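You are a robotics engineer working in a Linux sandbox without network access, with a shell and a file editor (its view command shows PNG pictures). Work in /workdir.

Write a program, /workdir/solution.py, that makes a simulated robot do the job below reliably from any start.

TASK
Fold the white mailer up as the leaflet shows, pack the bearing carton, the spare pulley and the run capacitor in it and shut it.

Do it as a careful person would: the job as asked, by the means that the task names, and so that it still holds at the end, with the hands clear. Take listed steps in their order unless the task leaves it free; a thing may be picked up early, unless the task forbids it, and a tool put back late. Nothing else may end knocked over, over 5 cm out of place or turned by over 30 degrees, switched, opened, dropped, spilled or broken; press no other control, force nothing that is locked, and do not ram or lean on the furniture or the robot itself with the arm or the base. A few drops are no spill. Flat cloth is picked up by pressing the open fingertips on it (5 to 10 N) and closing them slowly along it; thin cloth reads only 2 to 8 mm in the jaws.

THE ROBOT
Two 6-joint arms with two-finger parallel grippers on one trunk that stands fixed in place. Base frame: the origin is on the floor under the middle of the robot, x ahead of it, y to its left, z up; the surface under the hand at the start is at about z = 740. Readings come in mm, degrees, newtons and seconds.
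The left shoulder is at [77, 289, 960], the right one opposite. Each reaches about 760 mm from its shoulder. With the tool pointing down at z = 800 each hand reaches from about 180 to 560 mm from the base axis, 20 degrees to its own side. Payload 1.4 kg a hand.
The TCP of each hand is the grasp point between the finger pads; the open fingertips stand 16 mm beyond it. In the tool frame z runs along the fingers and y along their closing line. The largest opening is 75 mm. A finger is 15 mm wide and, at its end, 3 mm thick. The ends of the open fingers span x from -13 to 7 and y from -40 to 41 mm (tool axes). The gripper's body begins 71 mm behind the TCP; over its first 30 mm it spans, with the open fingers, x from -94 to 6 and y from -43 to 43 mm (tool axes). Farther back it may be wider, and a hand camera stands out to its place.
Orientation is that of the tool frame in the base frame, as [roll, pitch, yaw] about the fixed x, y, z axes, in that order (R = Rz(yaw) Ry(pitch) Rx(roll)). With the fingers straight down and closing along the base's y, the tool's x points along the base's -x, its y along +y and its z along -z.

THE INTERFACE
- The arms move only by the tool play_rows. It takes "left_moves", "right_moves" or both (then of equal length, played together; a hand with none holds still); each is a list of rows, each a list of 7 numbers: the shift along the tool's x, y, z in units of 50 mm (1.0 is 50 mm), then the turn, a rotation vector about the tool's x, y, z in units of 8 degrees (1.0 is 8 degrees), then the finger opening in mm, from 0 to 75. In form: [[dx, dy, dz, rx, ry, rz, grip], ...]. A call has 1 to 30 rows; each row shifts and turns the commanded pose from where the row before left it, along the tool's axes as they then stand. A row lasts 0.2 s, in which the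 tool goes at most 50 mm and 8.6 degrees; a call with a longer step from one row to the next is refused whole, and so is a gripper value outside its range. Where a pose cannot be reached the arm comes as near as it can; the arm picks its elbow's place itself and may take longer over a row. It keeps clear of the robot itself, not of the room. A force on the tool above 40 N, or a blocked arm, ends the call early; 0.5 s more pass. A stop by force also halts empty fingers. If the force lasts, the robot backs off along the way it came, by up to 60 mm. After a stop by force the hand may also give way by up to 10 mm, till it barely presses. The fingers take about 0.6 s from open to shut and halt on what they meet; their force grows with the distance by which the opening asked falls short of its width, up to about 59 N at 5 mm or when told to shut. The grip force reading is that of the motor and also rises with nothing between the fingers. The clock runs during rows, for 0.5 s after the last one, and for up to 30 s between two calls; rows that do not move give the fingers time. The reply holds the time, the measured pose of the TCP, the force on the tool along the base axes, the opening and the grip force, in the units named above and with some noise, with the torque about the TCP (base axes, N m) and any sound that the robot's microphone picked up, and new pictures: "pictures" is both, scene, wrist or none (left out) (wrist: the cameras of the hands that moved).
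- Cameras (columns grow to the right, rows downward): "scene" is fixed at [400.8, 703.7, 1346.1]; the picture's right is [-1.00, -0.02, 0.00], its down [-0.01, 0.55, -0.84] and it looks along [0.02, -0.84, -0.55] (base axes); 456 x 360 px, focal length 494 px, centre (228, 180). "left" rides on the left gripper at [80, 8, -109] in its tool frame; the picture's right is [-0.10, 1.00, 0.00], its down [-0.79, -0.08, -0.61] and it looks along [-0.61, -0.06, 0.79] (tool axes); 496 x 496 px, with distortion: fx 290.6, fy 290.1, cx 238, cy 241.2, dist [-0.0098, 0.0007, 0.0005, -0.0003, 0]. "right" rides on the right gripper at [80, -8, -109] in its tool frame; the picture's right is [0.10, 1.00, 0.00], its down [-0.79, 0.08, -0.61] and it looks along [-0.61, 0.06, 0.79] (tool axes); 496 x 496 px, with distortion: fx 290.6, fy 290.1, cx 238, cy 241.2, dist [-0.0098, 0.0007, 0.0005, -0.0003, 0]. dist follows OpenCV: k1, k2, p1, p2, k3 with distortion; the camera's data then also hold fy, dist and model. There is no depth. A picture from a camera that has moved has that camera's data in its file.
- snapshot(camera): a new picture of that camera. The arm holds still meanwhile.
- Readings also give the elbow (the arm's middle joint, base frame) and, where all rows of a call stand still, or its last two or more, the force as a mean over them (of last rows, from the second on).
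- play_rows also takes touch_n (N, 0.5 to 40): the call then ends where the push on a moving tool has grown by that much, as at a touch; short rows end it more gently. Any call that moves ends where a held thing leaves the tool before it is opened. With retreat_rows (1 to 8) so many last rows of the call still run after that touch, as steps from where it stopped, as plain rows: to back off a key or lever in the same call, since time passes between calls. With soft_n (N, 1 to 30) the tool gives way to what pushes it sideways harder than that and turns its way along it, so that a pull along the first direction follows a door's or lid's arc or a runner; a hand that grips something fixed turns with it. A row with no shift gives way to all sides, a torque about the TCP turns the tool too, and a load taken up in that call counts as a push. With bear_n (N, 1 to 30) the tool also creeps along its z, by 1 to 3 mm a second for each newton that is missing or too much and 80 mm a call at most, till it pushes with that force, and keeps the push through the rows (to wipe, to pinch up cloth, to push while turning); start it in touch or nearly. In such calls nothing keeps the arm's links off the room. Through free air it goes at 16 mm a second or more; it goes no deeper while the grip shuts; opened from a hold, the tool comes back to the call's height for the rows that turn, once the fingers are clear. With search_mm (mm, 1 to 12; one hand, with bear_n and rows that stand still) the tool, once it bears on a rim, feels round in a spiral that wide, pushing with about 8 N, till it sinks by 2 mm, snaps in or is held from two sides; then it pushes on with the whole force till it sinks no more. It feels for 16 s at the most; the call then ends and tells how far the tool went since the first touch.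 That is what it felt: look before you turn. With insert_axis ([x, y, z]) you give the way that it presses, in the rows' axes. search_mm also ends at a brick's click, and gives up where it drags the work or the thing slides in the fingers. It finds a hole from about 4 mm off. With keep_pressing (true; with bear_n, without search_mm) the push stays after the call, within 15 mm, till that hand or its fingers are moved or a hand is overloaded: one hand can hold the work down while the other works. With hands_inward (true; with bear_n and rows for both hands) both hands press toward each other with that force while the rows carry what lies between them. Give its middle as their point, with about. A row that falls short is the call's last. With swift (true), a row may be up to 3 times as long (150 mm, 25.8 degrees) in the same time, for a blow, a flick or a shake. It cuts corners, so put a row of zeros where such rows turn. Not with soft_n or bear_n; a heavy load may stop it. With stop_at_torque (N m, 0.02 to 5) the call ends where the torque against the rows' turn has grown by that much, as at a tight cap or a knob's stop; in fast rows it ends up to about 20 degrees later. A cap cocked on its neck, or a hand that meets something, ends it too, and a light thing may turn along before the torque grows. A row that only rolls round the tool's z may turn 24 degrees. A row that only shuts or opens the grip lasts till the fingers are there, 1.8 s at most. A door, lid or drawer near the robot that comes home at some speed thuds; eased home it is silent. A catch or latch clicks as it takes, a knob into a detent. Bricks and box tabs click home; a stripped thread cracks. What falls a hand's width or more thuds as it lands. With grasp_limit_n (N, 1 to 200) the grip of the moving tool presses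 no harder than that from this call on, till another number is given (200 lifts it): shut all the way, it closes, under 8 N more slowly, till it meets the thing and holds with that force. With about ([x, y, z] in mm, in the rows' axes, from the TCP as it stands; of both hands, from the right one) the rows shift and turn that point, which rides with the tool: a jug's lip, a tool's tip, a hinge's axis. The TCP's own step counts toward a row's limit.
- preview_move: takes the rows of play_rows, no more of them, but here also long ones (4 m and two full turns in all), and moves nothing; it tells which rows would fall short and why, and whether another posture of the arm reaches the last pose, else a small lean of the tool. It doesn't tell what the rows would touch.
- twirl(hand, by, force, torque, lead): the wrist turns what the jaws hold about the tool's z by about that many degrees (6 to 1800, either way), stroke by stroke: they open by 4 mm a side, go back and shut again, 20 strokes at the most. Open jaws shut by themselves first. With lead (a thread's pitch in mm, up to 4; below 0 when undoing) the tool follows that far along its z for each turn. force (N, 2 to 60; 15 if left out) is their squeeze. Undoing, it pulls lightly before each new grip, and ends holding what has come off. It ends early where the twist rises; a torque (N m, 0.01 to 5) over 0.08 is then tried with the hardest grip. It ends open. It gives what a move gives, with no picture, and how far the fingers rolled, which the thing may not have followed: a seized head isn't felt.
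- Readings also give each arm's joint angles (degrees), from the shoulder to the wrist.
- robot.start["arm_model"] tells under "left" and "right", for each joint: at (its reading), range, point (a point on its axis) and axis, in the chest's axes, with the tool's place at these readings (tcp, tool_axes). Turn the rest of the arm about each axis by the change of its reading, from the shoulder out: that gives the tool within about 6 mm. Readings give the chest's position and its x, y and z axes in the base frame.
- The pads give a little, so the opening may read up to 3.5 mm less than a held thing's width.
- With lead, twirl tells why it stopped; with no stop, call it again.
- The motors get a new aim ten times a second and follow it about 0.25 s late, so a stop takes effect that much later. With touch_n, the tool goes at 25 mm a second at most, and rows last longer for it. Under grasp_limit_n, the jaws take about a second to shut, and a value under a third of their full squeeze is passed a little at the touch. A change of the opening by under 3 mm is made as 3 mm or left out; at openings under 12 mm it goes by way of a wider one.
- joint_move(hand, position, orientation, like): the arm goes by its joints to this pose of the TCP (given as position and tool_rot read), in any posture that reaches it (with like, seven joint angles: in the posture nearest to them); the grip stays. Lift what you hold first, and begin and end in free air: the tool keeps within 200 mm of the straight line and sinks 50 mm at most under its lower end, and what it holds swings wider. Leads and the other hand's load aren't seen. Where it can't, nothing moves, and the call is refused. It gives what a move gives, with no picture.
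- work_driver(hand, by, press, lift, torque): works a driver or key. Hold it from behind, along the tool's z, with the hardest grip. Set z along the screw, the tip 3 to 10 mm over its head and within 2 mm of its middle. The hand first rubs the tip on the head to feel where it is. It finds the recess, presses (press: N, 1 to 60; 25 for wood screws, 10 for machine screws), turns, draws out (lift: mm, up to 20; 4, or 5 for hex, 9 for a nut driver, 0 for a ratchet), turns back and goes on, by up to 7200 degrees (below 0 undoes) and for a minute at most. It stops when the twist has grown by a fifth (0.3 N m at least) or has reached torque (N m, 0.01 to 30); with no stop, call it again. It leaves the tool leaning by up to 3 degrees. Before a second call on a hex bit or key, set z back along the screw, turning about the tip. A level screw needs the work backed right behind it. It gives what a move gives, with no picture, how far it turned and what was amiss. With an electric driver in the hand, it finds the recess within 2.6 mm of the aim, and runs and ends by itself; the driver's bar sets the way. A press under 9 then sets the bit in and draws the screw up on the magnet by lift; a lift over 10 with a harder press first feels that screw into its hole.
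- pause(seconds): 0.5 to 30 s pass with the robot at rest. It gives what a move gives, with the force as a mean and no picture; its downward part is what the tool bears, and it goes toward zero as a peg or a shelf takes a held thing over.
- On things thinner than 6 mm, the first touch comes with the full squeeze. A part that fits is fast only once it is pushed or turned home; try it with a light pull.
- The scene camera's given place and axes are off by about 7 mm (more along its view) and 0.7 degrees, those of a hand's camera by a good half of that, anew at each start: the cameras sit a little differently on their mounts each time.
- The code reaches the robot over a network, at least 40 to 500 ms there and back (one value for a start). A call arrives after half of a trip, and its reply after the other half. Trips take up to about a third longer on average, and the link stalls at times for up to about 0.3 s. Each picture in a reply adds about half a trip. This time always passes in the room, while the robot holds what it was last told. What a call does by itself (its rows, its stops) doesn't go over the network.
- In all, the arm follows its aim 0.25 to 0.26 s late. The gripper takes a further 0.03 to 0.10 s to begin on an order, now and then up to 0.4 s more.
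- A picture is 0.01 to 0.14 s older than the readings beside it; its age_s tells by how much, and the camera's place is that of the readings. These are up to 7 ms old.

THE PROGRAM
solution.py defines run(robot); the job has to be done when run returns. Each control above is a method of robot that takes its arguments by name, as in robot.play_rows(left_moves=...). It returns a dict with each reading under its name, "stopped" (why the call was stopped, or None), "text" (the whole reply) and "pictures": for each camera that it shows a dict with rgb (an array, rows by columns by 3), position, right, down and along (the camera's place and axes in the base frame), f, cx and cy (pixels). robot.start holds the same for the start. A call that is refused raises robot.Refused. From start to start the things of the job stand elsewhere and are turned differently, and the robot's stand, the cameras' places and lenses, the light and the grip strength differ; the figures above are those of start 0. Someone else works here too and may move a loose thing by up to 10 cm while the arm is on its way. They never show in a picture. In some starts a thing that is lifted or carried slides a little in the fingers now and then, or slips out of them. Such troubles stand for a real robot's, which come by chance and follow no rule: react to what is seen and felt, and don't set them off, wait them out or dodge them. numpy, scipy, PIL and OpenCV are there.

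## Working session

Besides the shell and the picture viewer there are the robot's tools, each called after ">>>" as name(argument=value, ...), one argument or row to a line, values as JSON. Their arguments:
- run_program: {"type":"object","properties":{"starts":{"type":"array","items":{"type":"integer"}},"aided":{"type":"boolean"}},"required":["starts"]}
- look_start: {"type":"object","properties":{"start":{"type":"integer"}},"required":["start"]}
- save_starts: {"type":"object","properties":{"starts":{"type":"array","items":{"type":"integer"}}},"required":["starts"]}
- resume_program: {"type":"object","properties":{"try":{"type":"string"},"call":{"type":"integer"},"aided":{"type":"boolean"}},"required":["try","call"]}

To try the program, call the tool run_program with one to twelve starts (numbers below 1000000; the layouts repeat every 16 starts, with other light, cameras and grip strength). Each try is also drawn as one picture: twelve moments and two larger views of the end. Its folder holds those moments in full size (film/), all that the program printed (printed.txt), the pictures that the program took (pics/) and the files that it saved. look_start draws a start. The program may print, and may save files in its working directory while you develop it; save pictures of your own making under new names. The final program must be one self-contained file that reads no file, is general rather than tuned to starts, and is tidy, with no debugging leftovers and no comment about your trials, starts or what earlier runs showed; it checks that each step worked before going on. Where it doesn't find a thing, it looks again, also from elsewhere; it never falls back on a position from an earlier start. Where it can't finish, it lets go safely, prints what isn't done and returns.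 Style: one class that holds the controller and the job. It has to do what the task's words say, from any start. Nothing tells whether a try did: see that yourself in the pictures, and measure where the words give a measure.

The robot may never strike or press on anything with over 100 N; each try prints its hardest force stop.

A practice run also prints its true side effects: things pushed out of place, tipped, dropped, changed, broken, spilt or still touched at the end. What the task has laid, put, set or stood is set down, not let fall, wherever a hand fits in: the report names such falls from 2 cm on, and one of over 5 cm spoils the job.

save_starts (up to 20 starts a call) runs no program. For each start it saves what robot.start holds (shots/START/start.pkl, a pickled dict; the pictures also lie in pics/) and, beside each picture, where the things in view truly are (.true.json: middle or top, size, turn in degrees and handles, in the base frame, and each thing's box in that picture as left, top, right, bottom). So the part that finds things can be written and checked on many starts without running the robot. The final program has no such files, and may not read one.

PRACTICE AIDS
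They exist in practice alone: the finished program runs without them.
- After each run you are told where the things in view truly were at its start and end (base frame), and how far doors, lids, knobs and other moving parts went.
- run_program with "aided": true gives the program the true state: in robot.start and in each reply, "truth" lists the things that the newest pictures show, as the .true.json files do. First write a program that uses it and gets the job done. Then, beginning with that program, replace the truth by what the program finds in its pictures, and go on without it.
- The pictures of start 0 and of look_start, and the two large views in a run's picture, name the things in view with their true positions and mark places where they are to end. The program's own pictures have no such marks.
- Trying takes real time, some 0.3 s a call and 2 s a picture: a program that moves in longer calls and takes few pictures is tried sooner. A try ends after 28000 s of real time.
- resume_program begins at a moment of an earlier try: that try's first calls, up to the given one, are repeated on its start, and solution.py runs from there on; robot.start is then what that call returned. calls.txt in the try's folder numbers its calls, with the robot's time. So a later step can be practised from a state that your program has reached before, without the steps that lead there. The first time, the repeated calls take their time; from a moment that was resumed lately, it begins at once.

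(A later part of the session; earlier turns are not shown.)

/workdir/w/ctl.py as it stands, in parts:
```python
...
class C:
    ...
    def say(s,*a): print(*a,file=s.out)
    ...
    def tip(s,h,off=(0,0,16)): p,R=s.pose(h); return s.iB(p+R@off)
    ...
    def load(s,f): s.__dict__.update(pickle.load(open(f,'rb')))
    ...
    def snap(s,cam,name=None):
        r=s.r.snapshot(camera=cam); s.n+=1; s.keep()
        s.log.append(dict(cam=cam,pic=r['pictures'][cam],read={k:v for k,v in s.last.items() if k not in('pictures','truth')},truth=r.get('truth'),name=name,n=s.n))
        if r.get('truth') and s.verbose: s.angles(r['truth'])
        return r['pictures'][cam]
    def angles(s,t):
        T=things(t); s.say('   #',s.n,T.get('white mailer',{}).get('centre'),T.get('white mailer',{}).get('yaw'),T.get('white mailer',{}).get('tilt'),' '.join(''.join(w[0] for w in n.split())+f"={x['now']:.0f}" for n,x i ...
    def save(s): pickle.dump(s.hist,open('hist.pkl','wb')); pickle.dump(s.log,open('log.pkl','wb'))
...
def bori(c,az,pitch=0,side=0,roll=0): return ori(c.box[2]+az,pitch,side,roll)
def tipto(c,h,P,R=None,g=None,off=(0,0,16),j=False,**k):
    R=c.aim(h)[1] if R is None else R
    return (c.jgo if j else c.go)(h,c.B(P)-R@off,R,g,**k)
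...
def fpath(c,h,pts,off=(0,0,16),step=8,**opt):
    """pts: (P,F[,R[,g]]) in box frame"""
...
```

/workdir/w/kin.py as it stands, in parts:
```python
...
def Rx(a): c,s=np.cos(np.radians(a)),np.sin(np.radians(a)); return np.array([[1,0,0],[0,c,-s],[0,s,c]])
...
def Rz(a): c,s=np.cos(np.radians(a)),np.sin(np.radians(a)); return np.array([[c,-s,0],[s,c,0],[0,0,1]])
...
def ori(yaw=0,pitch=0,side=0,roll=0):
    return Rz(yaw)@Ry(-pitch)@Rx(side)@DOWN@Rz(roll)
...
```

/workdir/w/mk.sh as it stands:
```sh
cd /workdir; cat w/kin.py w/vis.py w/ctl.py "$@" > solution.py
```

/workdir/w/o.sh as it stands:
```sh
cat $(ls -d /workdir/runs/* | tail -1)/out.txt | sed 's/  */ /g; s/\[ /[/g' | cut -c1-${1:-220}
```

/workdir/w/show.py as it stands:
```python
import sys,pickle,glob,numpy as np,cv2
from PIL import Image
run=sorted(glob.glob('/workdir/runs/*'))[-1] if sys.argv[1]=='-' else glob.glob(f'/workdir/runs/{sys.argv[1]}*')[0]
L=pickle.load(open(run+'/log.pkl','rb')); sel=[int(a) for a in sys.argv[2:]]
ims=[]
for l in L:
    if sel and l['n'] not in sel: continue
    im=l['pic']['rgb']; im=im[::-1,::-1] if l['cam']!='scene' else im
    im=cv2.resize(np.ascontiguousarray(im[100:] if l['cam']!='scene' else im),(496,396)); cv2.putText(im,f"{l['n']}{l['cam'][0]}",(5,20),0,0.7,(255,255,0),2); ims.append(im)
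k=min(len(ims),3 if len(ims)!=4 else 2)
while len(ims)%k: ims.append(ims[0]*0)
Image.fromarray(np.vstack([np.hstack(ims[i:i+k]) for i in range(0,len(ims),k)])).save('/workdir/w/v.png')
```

```bash
cd /workdir; sh w/o.sh
```

```text
46 r tip [38.3 24.8 4.2] err [0.3 -0.2 0.2] F [0.5 -0.3 18.9] g 0.0
-- 35 20
47 l tip [-43. -120.4 35.2] err [-0. -1. -2.2] F [0.3 0.5 -1. ] g 20.1
[-39.6 -130.2 0.5]
50 -123 0 [-37.4 -116.1 4.6] [-0.2 -0.9 0.4]
51 -122 0 [-29.6 -80.9 29.4] [0.6 -1.2 0.1]
52 -122 2 [-27.2 -72.1 42.3] [-1. -0.3 -1.2]
53 -122 4 [-25.9 -68.2 51. ] [0.2 0.4 0.8]
54 -121 8 [-27.1 -67.3 54.1] [0.1 0.3 0. ]
55 -120 14 [-33.1 -87.2 41.6] [0. -0.5 -1. ]
 # 56 [374.0, -138.0, 741.0] -129.0 0 
57 l tip [-42.6 -124. 26. ] err [0.5 0.4 -1.5] F [0.2 1.5 -0.4] g 20.1
 # 58 [374.0, -138.0, 741.0] -129.0 0 
-- 15 0
59 l tip [-43. -130.6 30.3] err [0. -0.7 0.3] F [-0.3 -0.6 0.7] g 0.0
[-38.1 -128.8 2.1]
62 -123 0 [-36.4 -114.4 5. ] [-1.2 -0.7 -0.1]
63 -122 0 [-29.3 -69.2 27.5] [0.1 -0.6 -0.2]
64 -122 2 [-28.9 -61.9 38.9] [-0.1 0.3 0.6]
65 -122 4 [-29.9 -59. 44.1] [-0.7 -0.9 -0.7]
66 -121 8 [-29.3 -58. 47.7] [0.4 -0.5 -1.7]
67 -120 14 [-35.7 -84.6 35.4] [0.5 1.5 0.4]
 # 68 [374.0, -138.0, 741.0] -129.0 0 
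69 l tip [-43.7 -135.1 17.8] err [-0.6 -0. -2.2] F [0.5 0.9 -0.5] g 0.0
 # 70 [374.0, -138.0, 741.0] -129.0 0 
-- 0 0
71 l tip [-41.8 -129.9 30.8] err [1.2 0. 0.8] F [-1.2 -1. -0.4] g 0.0
[-37.5 -128.5 2.6]
74 -123 0 [-38.1 -122.6 2.1] [-0.7 -4.8 1.8]
75 -122 0 [-40.1 -117.8 4. ] [-0. -4. -0.5]
TXT ['left hand out of reach, approached as far as the arm can: row 1 (row 1: the arm would meet the other arm; short by 9.0 mm and 1.0 degrees)']
76 -122 2 [-40.4 -117.8 3.7] [-0.5 -4.6 0.5]
TXT ['left hand out of reach, approached as far as the arm can: row 1 (row 1: the arm would meet the other arm; short by 17.0 mm and 3.0 degrees)']
77 -122 4 [-40.5 -117.7 3.7] [-0.6 -5.1 -0.3]
TXT ['left hand out of reach, approached as far as the arm can: row 1 (row 1: the arm would meet the other arm; short by 17.0 mm and 3.0 degrees)']
78 -121 8 [-40.5 -117.7 3.7] [-0.2 -5.9 0.1]
TXT ['left hand out of reach, approached as far as the arm can: row 1 (row 1: the arm would meet the other arm; short by 19.0 mm and 4.0 degrees)']
79 -120 14 [-40.1 -117.5 3.6] [-1.4 -7.2 0.3]
 # 80 [377.0, -139.0, 741.0] -130.0 0 
81 l tip [-34.9 -84.6 31.4] err [7.5 47.3 11.1] F [0.4 0.6 0.3] g 0.0
 # 82 [377.0, -139.0, 741.0] -130.0 0 
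```

```bash
cd /workdir
cat > w/e6.py <<'E'
def run(robot):
    c=C(robot); c.load('/workdir/runs/004_start0/st35.pkl'); h='right'
    Rb=Rz(c.box[2]); R=Rb@Rx(2.3)@ori(180); s=np.sign(R[:,1]@Rb[:,1]); off=(-3,s*37.5,16)
    P=[35,-50.5,0]
    tipto(c,h,[35,-50.5,50],R,75,j=True,off=off)
    tipto(c,h,[35,-50.5,12],off=off); c.say(c.tip(h,off))
    tipto(c,h,[35,-50.5,4],off=off); c.say(c.tip(h,off))
    fpath(c,h,[([35,-50.5,4],[0,0,-12])],off=off); c.say(c.tip(h,off)); c.snap(h)
    fpath(c,h,[([35,-50.5,4],[0,0,-12],None,0)],off=off,grasp_limit_n=8); c.say(c.tip(h,off),c.last[h+'_grasp_force']); c.snap(h)
    for a in (3,6,10,15,20,30):
        fpath(c,h,[([35,-50.5,4],[0,0,-12],Rb@Rx(-a)@ori(180))],off=off); c.say(a,c.tip(h,off),c.tip(h,(-3,-s*35,16)),c.last[h+'_grasp_force']); c.snap(h)
    fpath(c,h,[([35,-50.5,4],[0,0,-12],None,75)],off=off); c.snap(h)
    fpath(c,h,[([35,-50.5,4],[0,0,0]),([35,-45,50],[0,0,0])],off=off); c.snap(h)
    c.save()
E
sh w/mk.sh w/e6.py
```

```text
(no output)
```

>>> resume_program(
  try="004_start0",
  call=35,
  aided=true,
)

```text
start 0: the program ran to its end; ended at 78 s after 23 calls; force stops 0; side effects: none; picture: runs/010_start0/film.png
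truly, at the start (base frame, mm): white mailer middle [374.0, -138.0, 741.0], turned -129.0 degrees; bearing carton middle [509.0, 118.0, 749.0], turned 107.0 degrees; white mailer inside top [377.0, -140.0, 743.0], turned -129.0 degrees; spare pulley middle [564.0, -58.0, 749.0], turned -30.0 degrees; run capacitor middle [620.0, 89.0, 750.0], turned -49.0 degrees; white mailer right outer wall middle [296.0, -235.0, 741.0], turned to -0.0 degrees (shut 90.0, open 0.0); white mailer back wall middle [445.0, -195.0, 741.0], turned to -0.0 degrees (shut 90.0, open 0.0); white mailer left front ear middle [378.0, 9.0, 741.0], turned to -0.0 degrees (shut 90.0, open 0.0); white mailer right back ear middle [371.0, -284.0, 741.0], turned to 0.0 degrees (shut 90.0, open 0.0); white mailer right wall top middle [274.0, -262.0, 741.0], turned to 0.0 degrees (shut 90.0, open 0.0); white mailer front wall middle [304.0, -81.0, 741.0], turned to 0.0 degrees (shut 90.0, open 0.0); white mailer right front ear middle [232.0, -172.0, 741.0], turned to -0.0 degrees (shut 90.0, open 0.0); white mailer right inner wall middle [252.0, -289.0, 741.0], turned to 0.0 degrees (shut 90.0, open 0.0); white mailer left outer wall middle [453.0, -40.0, 741.0], turned to -0.0 degrees (shut 90.0, open 0.0); white mailer lid middle [514.0, -250.0, 741.0], turned to -0.0 degrees (shut 90.0, open 0.0); white mailer right lid wing middle [448.0, -333.0, 741.0], turned to 0.0 degrees (shut 90.0, open 0.0)
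truly, at the end (base frame, mm): white mailer middle [375.0, -138.0, 742.0], turned -129.0 degrees; bearing carton middle [509.0, 118.0, 749.0], turned 107.0 degrees; white mailer inside top [378.0, -141.0, 743.0], turned -129.0 degrees; spare pulley middle [564.0, -58.0, 749.0], turned -30.0 degrees; run capacitor middle [620.0, 89.0, 750.0], turned -49.0 degrees; white mailer front wall middle [305.0, -82.0, 745.0], turned to 6.3 degrees (shut 90.0, open 0.0); white mailer right front ear middle [233.0, -173.0, 745.0], turned to 0.0 degrees (shut 90.0, open 0.0); white mailer right outer wall middle [296.0, -236.0, 742.0], turned to 0.1 degrees (shut 90.0, open 0.0); white mailer right wall top middle [275.0, -263.0, 742.0], turned to -0.0 degrees (shut 90.0, open 0.0); white mailer left front ear middle [378.0, 8.0, 745.0], turned to -0.0 degrees (shut 90.0, open 0.0); white mailer back wall middle [445.0, -195.0, 742.0], turned to -0.1 degrees (shut 90.0, open 0.0); white mailer right inner wall middle [253.0, -290.0, 742.0], turned to -0.0 degrees (shut 90.0, open 0.0); white mailer left outer wall middle [453.0, -41.0, 742.0], turned to 0.0 degrees (shut 90.0, open 0.0); white mailer right back ear middle [371.0, -285.0, 742.0], turned to 0.0 degrees (shut 90.0, open 0.0); white mailer left wall top middle [475.0, -14.0, 742.0], turned to -0.0 degrees (shut 90.0, open 0.0); white mailer left back ear middle [517.0, -104.0, 742.0], turned to 0.0 degrees (shut 90.0, open 0.0)
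truly, parts that move: white mailer right outer wall turns from 90 (shut) to 0 (open) degrees: -0 at the start, -0 to 0.1 on the way, 0.1 at the end; white mailer back wall turns from 90 (shut) to 0 (open) degrees: -0 at the start, -0.1 to -0 on the way, -0.1 at the end; white mailer left front ear turns from 90 (shut) to 0 (open) degrees: -0 at the start, -0 to -0 on the way, -0 at the end; white mailer right back ear turns from 90 (shut) to 0 (open) degrees: 0 at the start, 0 to 0 on the way, 0 at the end; white mailer right wall top turns from 90 (shut) to 0 (open) degrees: 0 at the start, 0 to 0 on the way, -0 at the end; white mailer front wall turns from 90 (shut) to 0 (open) degrees: 0 at the start, 0 to 21.5 on the way, 6.3 at the end; white mailer right front ear turns from 90 (shut) to 0 (open) degrees: -0 at the start, -0 to -0 on the way, 0 at the end; white mailer right inner wall turns from 90 (shut) to 0 (open) degrees: 0 at the start, 0 to 0 on the way, -0 at the end
```

```bash
cd /workdir; sh w/o.sh; python3 w/show.py - 40 42 46 50 54 58
```

```text
36 r tip [36.8 -88. 49.3] err [-1.1 -0. 0.8] F [0.1 0.7 0.4] g 75.0
37 r tip [35.9 -87.8 11.4] err [-2. 0.1 0.9] F [-0.6 0.3 0.8] g 75.0
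[32.7 -50.4 12.9]
38 r tip [36.2 -88.1 3.7] err [-1.7 -0.1 1.2] F [0.1 0.2 0.7] g 75.0
[33.1 -50.7 5.2]
39 r tip [36. -88.5 1.9] err [-1.9 -0.6 -0.6] F [-1.9 1.2 12.2] g 75.0
[32.8 -51.1 3.5]
 # 40 [374.0, -138.0, 741.0] -129.0 0 
41 r tip [36. -88.7 1.9] err [-1.9 -0.8 -0.6] F [-1.4 -1.5 13.4] g 65.1
[33. -51.2 3.6] 6.2
 # 42 [374.0, -137.0, 742.0] -129.0 0 
43 r tip [35.7 -88.7 4.3] err [-2.2 -1.3 -1.6] F [-0.8 -2.8 13.2] g 64.8
3 [32.6 -51.3 3.5] [32.7 -123.7 5.1] 5.1
 # 44 [374.0, -137.0, 742.0] -129.0 0 fw=4
45 r tip [35.5 -88.4 6.4] err [-2.3 -1. -1.5] F [0.1 -2.1 11. ] g 62.4
6 [32.3 -51.1 3.3] [32.7 -123.3 9.3] 8.4
 # 46 [374.0, -138.0, 741.0] -129.0 0 fw=7
47 r tip [35.1 -87.9 8.7] err [-2.6 -0.7 -1.8] F [-0.1 -2.9 13. ] g 62.1
10 [32. -50.8 2.9] [32.3 -122.5 14.2] 7.4
 # 48 [374.0, -138.0, 741.0] -129.0 0 fw=11
49 r tip [35.2 -86.7 11.4] err [-2.6 -0.4 -2.2] F [-0.7 -2.8 9.2] g 62.1
15 [32. -50.3 2.6] [32.4 -120.7 19.7] 6.8
 # 50 [374.0, -138.0, 741.0] -129.0 0 fw=16
51 r tip [34.9 -85.4 14. ] err [-3. -0. -2.7] F [0.3 -3.6 10.5] g 61.8
20 [31.6 -49.9 2. ] [32.2 -118.6 25.3] 5.6
 # 52 [374.0, -138.0, 741.0] -129.0 0 fw=22
53 r tip [34.5 -76.8 13.5] err [-3.3 5.7 -8.9] F [-0.2 -1. 7.8] g 41.1
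30 [30.4 -43.8 -4. ] [32.6 -107.7 30. ] 0.1
 # 54 [374.0, -137.0, 742.0] -129.0 0 fw=6
55 r tip [34.3 -89.5 22.4] err [-3.4 -6.2 -0.5] F [0.2 -2.4 12.6] g 74.1
 # 56 [374.0, -137.0, 742.0] -129.0 0 fw=6
57 r tip [38.6 -79.9 66.7] err [0.6 -2.4 -2.1] F [0.2 0.1 -1.1] g 75.0
 # 58 [375.0, -138.0, 742.0] -129.0 0 fw=6
```

View /workdir/w/v.png

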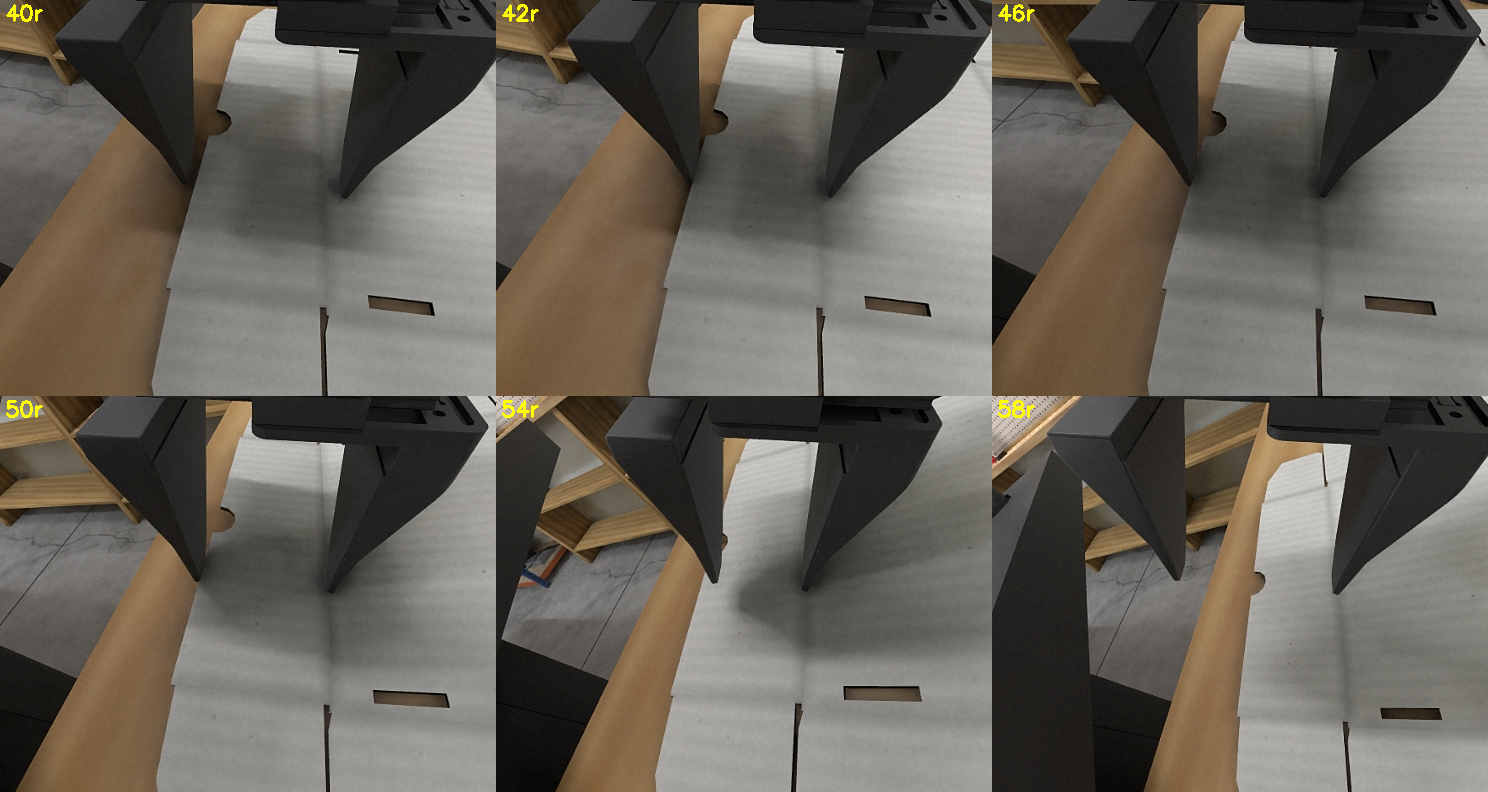

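```bash
cd /workdir
cat > w/e6.py <<'E'
def run(robot):
    c=C(robot); c.load('/workdir/runs/010_start0/st52.pkl'); h='right'; c.verbose=False
    Rb=Rz(c.box[2]); s=np.sign((Rb@ori(180))[:,1]@Rb[:,1]); F=[0,0,-12]
    def mv(a,g,gg=None,**k):
        fpath(c,h,[([35,-57.5,4],F,Rb@Rx(-a)@ori(180),g)],off=(-3,s*(g if gg is None else gg)/2,16),**k)
        G=c.last[h+'_finger_gap']; c.say(c.n,'roll',a,'gap',G,c.last[h+'_grasp_force'],c.tip(h,(-3,s*G/2,16)),c.tip(h,(-3,-s*G/2,16)))
    def see(): c.snap(h); c.angles(c.log[-1]['truth'])
    for top in (25,25,25):
        mv(15,72); see(); mv(-2.3,72); see()
        mv(-2.3,0,62,grasp_limit_n=8); see(); G=c.last[h+'_finger_gap']
        if G<40: break
        mv(top,0,G); see()
    for g in (30,15,6): mv(0,g,grasp_limit_n=20); see()
    mv(0,0,3); see()
    for a in (15,30):
        mv(a,0,3); see(); mv(0,0,3); mv(0,40,3); see(); mv(0,0,3)
    c.save()
E
sh w/mk.sh w/e6.py
```

```text
(no output)
```

>>> resume_program(
  try="010_start0",
  call=52,
  aided=true,
)

```text
start 0: the program ran to its end; ended at 124 s after 44 calls; force stops 0; side effects: sk box front is still touched; picture: runs/011_start0/film.png
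truly, at the start (base frame, mm): white mailer middle [374.0, -138.0, 741.0], turned -129.0 degrees; bearing carton middle [509.0, 118.0, 749.0], turned 107.0 degrees; white mailer inside top [377.0, -140.0, 743.0], turned -129.0 degrees; spare pulley middle [564.0, -58.0, 749.0], turned -30.0 degrees; run capacitor middle [620.0, 89.0, 750.0], turned -49.0 degrees; white mailer right outer wall middle [296.0, -235.0, 741.0], turned to -0.0 degrees (shut 90.0, open 0.0); white mailer back wall middle [445.0, -195.0, 741.0], turned to -0.0 degrees (shut 90.0, open 0.0); white mailer left front ear middle [378.0, 9.0, 741.0], turned to -0.0 degrees (shut 90.0, open 0.0); white mailer right back ear middle [371.0, -284.0, 741.0], turned to 0.0 degrees (shut 90.0, open 0.0); white mailer right wall top middle [274.0, -262.0, 741.0], turned to 0.0 degrees (shut 90.0, open 0.0); white mailer front wall middle [304.0, -81.0, 741.0], turned to 0.0 degrees (shut 90.0, open 0.0); white mailer right front ear middle [232.0, -172.0, 741.0], turned to -0.0 degrees (shut 90.0, open 0.0); white mailer right inner wall middle [252.0, -289.0, 741.0], turned to 0.0 degrees (shut 90.0, open 0.0); white mailer left outer wall middle [453.0, -40.0, 741.0], turned to -0.0 degrees (shut 90.0, open 0.0); white mailer lid middle [514.0, -250.0, 741.0], turned to -0.0 degrees (shut 90.0, open 0.0); white mailer right lid wing middle [448.0, -333.0, 741.0], turned to 0.0 degrees (shut 90.0, open 0.0)
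truly, at the end (base frame, mm): white mailer middle [383.0, -144.0, 742.0], turned -129.0 degrees; bearing carton middle [509.0, 118.0, 749.0], turned 107.0 degrees; white mailer inside top [386.0, -146.0, 743.0], turned -129.0 degrees; spare pulley middle [564.0, -58.0, 749.0], turned -30.0 degrees; run capacitor middle [620.0, 89.0, 750.0], turned -49.0 degrees; white mailer front wall middle [314.0, -88.0, 751.0], turned to 17.2 degrees (shut 90.0, open 0.0); white mailer right front ear middle [241.0, -178.0, 750.0], turned to 0.0 degrees (shut 90.0, open 0.0); white mailer right outer wall middle [303.0, -240.0, 742.0], turned to 0.5 degrees (shut 90.0, open 0.0); white mailer left front ear middle [388.0, 2.0, 750.0], turned to -0.0 degrees (shut 90.0, open 0.0); white mailer right wall top middle [281.0, -267.0, 742.0], turned to -0.0 degrees (shut 90.0, open 0.0); white mailer right inner wall middle [260.0, -294.0, 742.0], turned to -0.0 degrees (shut 90.0, open 0.0); white mailer left outer wall middle [462.0, -47.0, 742.0], turned to 0.1 degrees (shut 90.0, open 0.0); white mailer back wall middle [453.0, -201.0, 742.0], turned to -0.1 degrees (shut 90.0, open 0.0); white mailer right back ear middle [378.0, -290.0, 742.0], turned to 0.1 degrees (shut 90.0, open 0.0); white mailer left wall top middle [484.0, -20.0, 742.0], turned to -0.1 degrees (shut 90.0, open 0.0); white mailer left back ear middle [525.0, -110.0, 742.0], turned to 0.0 degrees (shut 90.0, open 0.0)
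truly, parts that move: white mailer right outer wall turns from 90 (shut) to 0 (open) degrees: -0 at the start, -0 to 0.5 on the way, 0.5 at the end; white mailer back wall turns from 90 (shut) to 0 (open) degrees: -0 at the start, -0.1 to -0 on the way, -0.1 at the end; white mailer left front ear turns from 90 (shut) to 0 (open) degrees: -0 at the start, -0 to -0 on the way, -0 at the end; white mailer right back ear turns from 90 (shut) to 0 (open) degrees: 0 at the start, 0 to 0.1 on the way, 0.1 at the end; white mailer right wall top turns from 90 (shut) to 0 (open) degrees: 0 at the start, 0 to 0 on the way, -0 at the end; white mailer front wall turns from 90 (shut) to 0 (open) degrees: 0 at the start, 0 to 45.7 on the way, 17.2 at the end; white mailer right front ear turns from 90 (shut) to 0 (open) degrees: -0 at the start, -0 to -0 on the way, 0 at the end; white mailer right inner wall turns from 90 (shut) to 0 (open) degrees: 0 at the start, 0 to 0 on the way, -0 at the end
```

```bash
cd /workdir; sh w/o.sh
```

```text
53 roll 15 gap 71.4 0.0 [31.8 -56.5 4.1] [32.3 -125.6 22.2]
 # 54 [375.0, -138.0, 742.0] -129.0 0 fw=4
55 roll -2.3 gap 71.7 0.0 [32.5 -57.6 3.8] [32.6 -129.2 0.8]
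 # 56 [375.0, -138.0, 742.0] -129.0 0 fw=4
57 roll -2.3 gap 61.5 6.5 [32.4 -60.2 3.4] [32.7 -121.7 0.8]
 # 58 [373.0, -137.0, 742.0] -129.0 0 fw=4
59 roll 25 gap 46.5 0.2 [30.6 -60.6 4.2] [31.5 -103.2 22.7]
 # 60 [374.0, -136.0, 742.0] -129.0 0 fw=4
61 roll 15 gap 71.7 0.1 [30.9 -60.5 4.3] [31.4 -129.7 23.2]
 # 62 [374.0, -136.0, 742.0] -129.0 0 fw=4
63 roll -2.3 gap 72.0 0.0 [31.6 -61.7 3.8] [31.8 -133.7 1.9]
 # 64 [374.0, -136.0, 742.0] -129.0 0 fw=4
65 roll -2.3 gap 58.5 9.6 [31.3 -63.7 3.7] [31.6 -122.1 1.3]
 # 66 [373.0, -135.0, 742.0] -129.0 0 fw=4
67 roll 25 gap 58.5 9.4 [30.4 -60.9 4.5] [31. -114.1 29. ]
 # 68 [373.0, -135.0, 741.0] -129.0 0 fw=31
69 roll 15 gap 71.1 0.0 [31.5 -60.5 3.6] [32.1 -129. 22.4]
 # 70 [373.0, -135.0, 742.0] -129.0 0 fw=9
71 roll -2.3 gap 71.4 0.0 [32.4 -62. 3.7] [32.2 -133.4 1.7]
 # 72 [373.0, -135.0, 742.0] -129.0 0 fw=9
73 roll -2.3 gap 59.1 14.6 [32.4 -63.6 3.9] [32.6 -122.6 1.4]
 # 74 [372.0, -135.0, 742.0] -129.0 0 fw=9
75 roll 25 gap 56.4 8.2 [31. -62.1 5.6] [31.6 -113.3 29.2]
 # 76 [373.0, -135.0, 741.0] -129.0 0 fw=37
77 roll 0 gap 56.4 17.3 [31.4 -63.8 5. ] [31.7 -120. 8.9]
 # 78 [373.0, -135.0, 741.0] -129.0 0 fw=16
79 roll 0 gap 54.6 17.5 [31.7 -54. 5.3] [31.6 -108.6 8.1]
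 # 80 [382.0, -143.0, 742.0] -129.0 0 fw=15
81 roll 0 gap 54.6 17.6 [31.5 -53.7 5.3] [31.5 -108.3 8.1]
 # 82 [382.0, -143.0, 742.0] -129.0 0 fw=15
83 roll 0 gap 54.6 17.3 [31.4 -53.6 5.4] [31.4 -108.1 8.5]
 # 84 [382.0, -143.0, 742.0] -129.0 0 fw=16
85 roll 15 gap 54.6 16.7 [31.3 -51.7 6.2] [31.5 -103.6 23.3]
 # 86 [382.0, -143.0, 742.0] -129.0 0 fw=31
87 roll 0 gap 54.6 17.1 [31.5 -52.9 5.3] [31.5 -107.3 9.8]
88 roll 0 gap 54.3 16.5 [31.6 -53. 5.3] [31.5 -107.1 9.8]
 # 89 [382.0, -143.0, 742.0] -129.0 0 fw=17
90 roll 0 gap 54.3 16.1 [31.6 -52.8 5.4] [31.7 -106.9 9.7]
91 roll 30 gap 54.3 16.0 [30.9 -49.5 7.1] [31.3 -95.1 36.6]
 # 92 [382.0, -143.0, 741.0] -129.0 0 fw=46
93 roll 0 gap 54.3 18.1 [31.5 -52.9 5.7] [31.5 -107. 10.2]
94 roll 0 gap 54.3 17.1 [31.7 -52.8 5.7] [31.6 -106.9 10.2]
 # 95 [382.0, -144.0, 742.0] -129.0 0 fw=17
96 roll 0 gap 54.0 16.4 [31.7 -52.8 5.8] [31.7 -106.6 10.1]
```

```bash
cd /workdir; cat > w/e7.py <<'E'
def run(robot):
    c=C(robot); c.load('/workdir/runs/011_start0/st70.pkl'); h='right'; c.verbose=False
    c.box[:2]+=[-1,3]
    def see(h): c.snap(h); c.angles(c.log[-1]['truth'])
    fpath(c,h,[([35,-92,15],[0,0,0]),([35,-80,50],[0,0,0]),([50,35,50],[0,0,0],bori(c,200,0,0,0)@Rx(0),0)],grasp_limit_n=200)
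    fpath(c,h,[([50,35,3],[0,0,0]),([50,35,3],[0,0,-15])])
    h='left'; R=bori(c,90,38,0,90); off=(-3,0,16)
    tipto(c,h,[-45,-135,50],R,0,j=True,off=off)
    fpath(c,h,[([-45,-135,5],[0,0,0]),([-45,-130,2],[0,0,0])],off=off); c.say(c.tip(h,off))
    fpath(c,h,[([-45,-105,2],[0,0,0])],off=off); c.say(c.tip(h,off)); see(h)
    def at(a,r=48): return [-45,-59-r*np.cos(np.radians(a))-4*np.sin(np.radians(a)),1.5+r*np.sin(np.radians(a))-4*np.cos(np.radians(a))]
    cur=10
    for top in (50,75,100,130,160,185):
        fpath(c,h,[(at(a),[0,0,0]) for a in np.arange(cur,top+1,5)],off=off); c.say(top,c.tip(h,off),np.array(at(top)),Rz(-c.box[2])@c.last[h+'_ft_force']); see(h)
        cur=max(top-75,8)
        fpath(c,h,[(at(a),[0,0,0]) for a in np.arange(top,cur-1,-5)],off=off); see(h)
    robot.pause(seconds=25); c.n+=1; see(h)
    c.save()
E
sh w/mk.sh w/e7.py
```

```text
(no output)
```

>>> resume_program(
  try="011_start0",
  call=70,
  aided=true,
)

```text
start 0: the program ran to its end; ended at 174 s after 32 calls; force stops 0; side effects: sk box is still touched; picture: runs/012_start0/film.png
truly, at the start (base frame, mm): white mailer middle [374.0, -138.0, 741.0], turned -129.0 degrees; bearing carton middle [509.0, 118.0, 749.0], turned 107.0 degrees; white mailer inside top [377.0, -140.0, 743.0], turned -129.0 degrees; spare pulley middle [564.0, -58.0, 749.0], turned -30.0 degrees; run capacitor middle [620.0, 89.0, 750.0], turned -49.0 degrees; white mailer right outer wall middle [296.0, -235.0, 741.0], turned to -0.0 degrees (shut 90.0, open 0.0); white mailer back wall middle [445.0, -195.0, 741.0], turned to -0.0 degrees (shut 90.0, open 0.0); white mailer left front ear middle [378.0, 9.0, 741.0], turned to -0.0 degrees (shut 90.0,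 open 0.0); white mailer right back ear middle [371.0, -284.0, 741.0], turned to 0.0 degrees (shut 90.0, open 0.0); white mailer right wall top middle [274.0, -262.0, 741.0], turned to 0.0 degrees (shut 90.0, open 0.0); white mailer front wall middle [304.0, -81.0, 741.0], turned to 0.0 degrees (shut 90.0, open 0.0); white mailer right front ear middle [232.0, -172.0, 741.0], turned to -0.0 degrees (shut 90.0, open 0.0); white mailer right inner wall middle [252.0, -289.0, 741.0], turned to 0.0 degrees (shut 90.0, open 0.0); white mailer left outer wall middle [453.0, -40.0, 741.0], turned to -0.0 degrees (shut 90.0, open 0.0); white mailer lid middle [514.0, -250.0, 741.0], turned to -0.0 degrees (shut 90.0, open 0.0); white mailer right lid wing middle [448.0, -333.0, 741.0], turned to 0.0 degrees (shut 90.0, open 0.0)
truly, at the end (base frame, mm): white mailer middle [386.0, -139.0, 741.0], turned -136.0 degrees; bearing carton middle [509.0, 118.0, 749.0], turned 107.0 degrees; white mailer inside top [389.0, -142.0, 743.0], turned -136.0 degrees; spare pulley middle [573.0, -68.0, 749.0], turned -32.0 degrees; run capacitor middle [620.0, 89.0, 750.0], turned -49.0 degrees; white mailer front wall middle [324.0, -74.0, 747.0], turned to 10.2 degrees (shut 90.0, open 0.0); white mailer back wall middle [449.0, -204.0, 741.0], turned to 0.0 degrees (shut 90.0, open 0.0); white mailer right outer wall middle [296.0, -226.0, 742.0], turned to 0.0 degrees (shut 90.0, open 0.0); white mailer right back ear middle [365.0, -284.0, 742.0], turned to 0.1 degrees (shut 90.0, open 0.0); white mailer left front ear middle [408.0, 6.0, 747.0], turned to -0.0 degrees (shut 90.0, open 0.0); white mailer right wall top middle [271.0, -250.0, 742.0], turned to -0.0 degrees (shut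 90.0, open 0.0); white mailer left outer wall middle [476.0, -52.0, 742.0], turned to 0.1 degrees (shut 90.0, open 0.0); white mailer right front ear middle [241.0, -156.0, 747.0], turned to 0.0 degrees (shut 90.0, open 0.0); white mailer right inner wall middle [247.0, -274.0, 742.0], turned to -0.0 degrees (shut 90.0, open 0.0); white mailer lid middle [511.0, -268.0, 742.0], turned to -0.0 degrees (shut 90.0, open 0.0); white mailer left wall top middle [501.0, -28.0, 742.0], turned to -0.0 degrees (shut 90.0, open 0.0)
truly, parts that move: white mailer right outer wall turns from 90 (shut) to 0 (open) degrees: -0 at the start, -0 to 0.1 on the way, 0 at the end; white mailer back wall turns from 90 (shut) to 0 (open) degrees: -0 at the start, -0.1 to 0.1 on the way, 0 at the end; white mailer left front ear turns from 90 (shut) to 0 (open) degrees: -0 at the start, -0 to -0 on the way, -0 at the end; white mailer right back ear turns from 90 (shut) to 0 (open) degrees: 0 at the start, 0 to 0.1 on the way, 0.1 at the end; white mailer right wall top turns from 90 (shut) to 0 (open) degrees: 0 at the start, 0 to 0 on the way, -0 at the end; white mailer front wall turns from 90 (shut) to 0 (open) degrees: 0 at the start, 0 to 30.9 on the way, 10.2 at the end; white mailer right front ear turns from 90 (shut) to 0 (open) degrees: -0 at the start, -0 to -0 on the way, 0 at the end; white mailer right inner wall turns from 90 (shut) to 0 (open) degrees: 0 at the start, 0 to 0 on the way, -0 at the end
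```

```bash
cd /workdir; sh w/o.sh
```

```text
[-44.4 -132.2 1.9]
[-44.9 -119.3 -0.1]
 # 76 [373.0, -136.0, 741.0] -129.0 0 fw=9
50 [-46. -115.1 14.1] [-45. -92.9 35.7] [0.4 -2.7 -2. ]
 # 78 [374.0, -136.0, 742.0] -130.0 0 fw=21
 # 80 [375.0, -136.0, 741.0] -130.0 0 fw=9
75 [-51.5 -107.9 20.4] [-45. -75.3 46.8] [-0.5 -3.5 -1.2]
 # 82 [378.0, -136.0, 742.0] -132.0 0 fw=26
 # 84 [378.0, -137.0, 741.0] -132.0 0 fw=10
100 [-58.6 -101.2 18.8] [-45. -54.6 49.5] [-1.1 -6.5 0.7]
 # 86 [385.0, -139.0, 741.0] -136.0 0 fw=22
 # 88 [386.0, -139.0, 741.0] -136.0 0 fw=10
130 [-42.5 -32.8 41.8] [-45. -31.2 40.8] [-0.5 -0.3 0.7]
 # 90 [386.0, -139.0, 741.0] -136.0 0 fw=10
 # 92 [386.0, -139.0, 741.0] -136.0 0 fw=10
160 [-43.9 -16.1 22.3] [-45. -15.3 21.7] [1.1 0.1 -0.3]
 # 94 [386.0, -139.0, 741.0] -136.0 0 fw=10
 # 96 [386.0, -139.0, 741.0] -136.0 0 fw=10
185 [-43.9 -11. 3.8] [-45. -10.8 1.3] [-0.9 -0.8 0.6]
 # 98 [386.0, -139.0, 741.0] -136.0 0 fw=10
 # 100 [386.0, -139.0, 741.0] -136.0 0 fw=10
 # 102 [386.0, -139.0, 741.0] -136.0 0 fw=10
```

```bash
cd /workdir; ls; ls w; ls runs; cat w/mk.sh w/o.sh w/show.py
```

```text
pics
runs
shots
solution.py
start0
w
all_left.png
all_right.png
all_scene.png
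cal.pkl
cal0.py
cal1.py
cal2.py
ctl.py
e1.py
e2.py
e3.py
e4.py
e5.py
e6.py
e7.py
fit0.py
fit1.py
k0.py
k1.py
kin.py
lib.py
lib0.py
m.py
mk.sh
o.sh
o2.py
ortho.png
ortho.py
outline.pkl
s0.png
show.py
t.py
t2.py
v.png
vis.py
002_start4
003_start0
003_start4
004_start0
005_start0
006_start0
007_start0
008_start0
009_start0
010_start0
011_start0
012_start0
cd /workdir; cat w/kin.py w/vis.py w/ctl.py "$@" > solution.py
cat $(ls -d /workdir/runs/* | tail -1)/out.txt | sed 's/  */ /g; s/\[ /[/g' | cut -c1-${1:-220}
import sys,pickle,glob,numpy as np,cv2
from PIL import Image
run=sorted(glob.glob('/workdir/runs/*'))[-1] if sys.argv[1]=='-' else glob.glob(f'/workdir/runs/{sys.argv[1]}*')[0]
L=pickle.load(open(run+'/log.pkl','rb')); sel=[int(a) for a in sys.argv[2:]]
ims=[]
for l in L:
    if sel and l['n'] not in sel: continue
    im=l['pic']['rgb']; im=im[::-1,::-1] if l['cam']!='scene' else im
    im=cv2.resize(np.ascontiguousarray(im[100:] if l['cam']!='scene' else im),(496,396)); cv2.putText(im,f"{l['n']}{l['cam'][0]}",(5,20),0,0.7,(255,255,0),2); ims.append(im)
k=min(len(ims),3 if len(ims)!=4 else 2)
while len(ims)%k: ims.append(ims[0]*0)
Image.fromarray(np.vstack([np.hstack(ims[i:i+k]) for i in range(0,len(ims),k)])).save('/workdir/w/v.png')
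```

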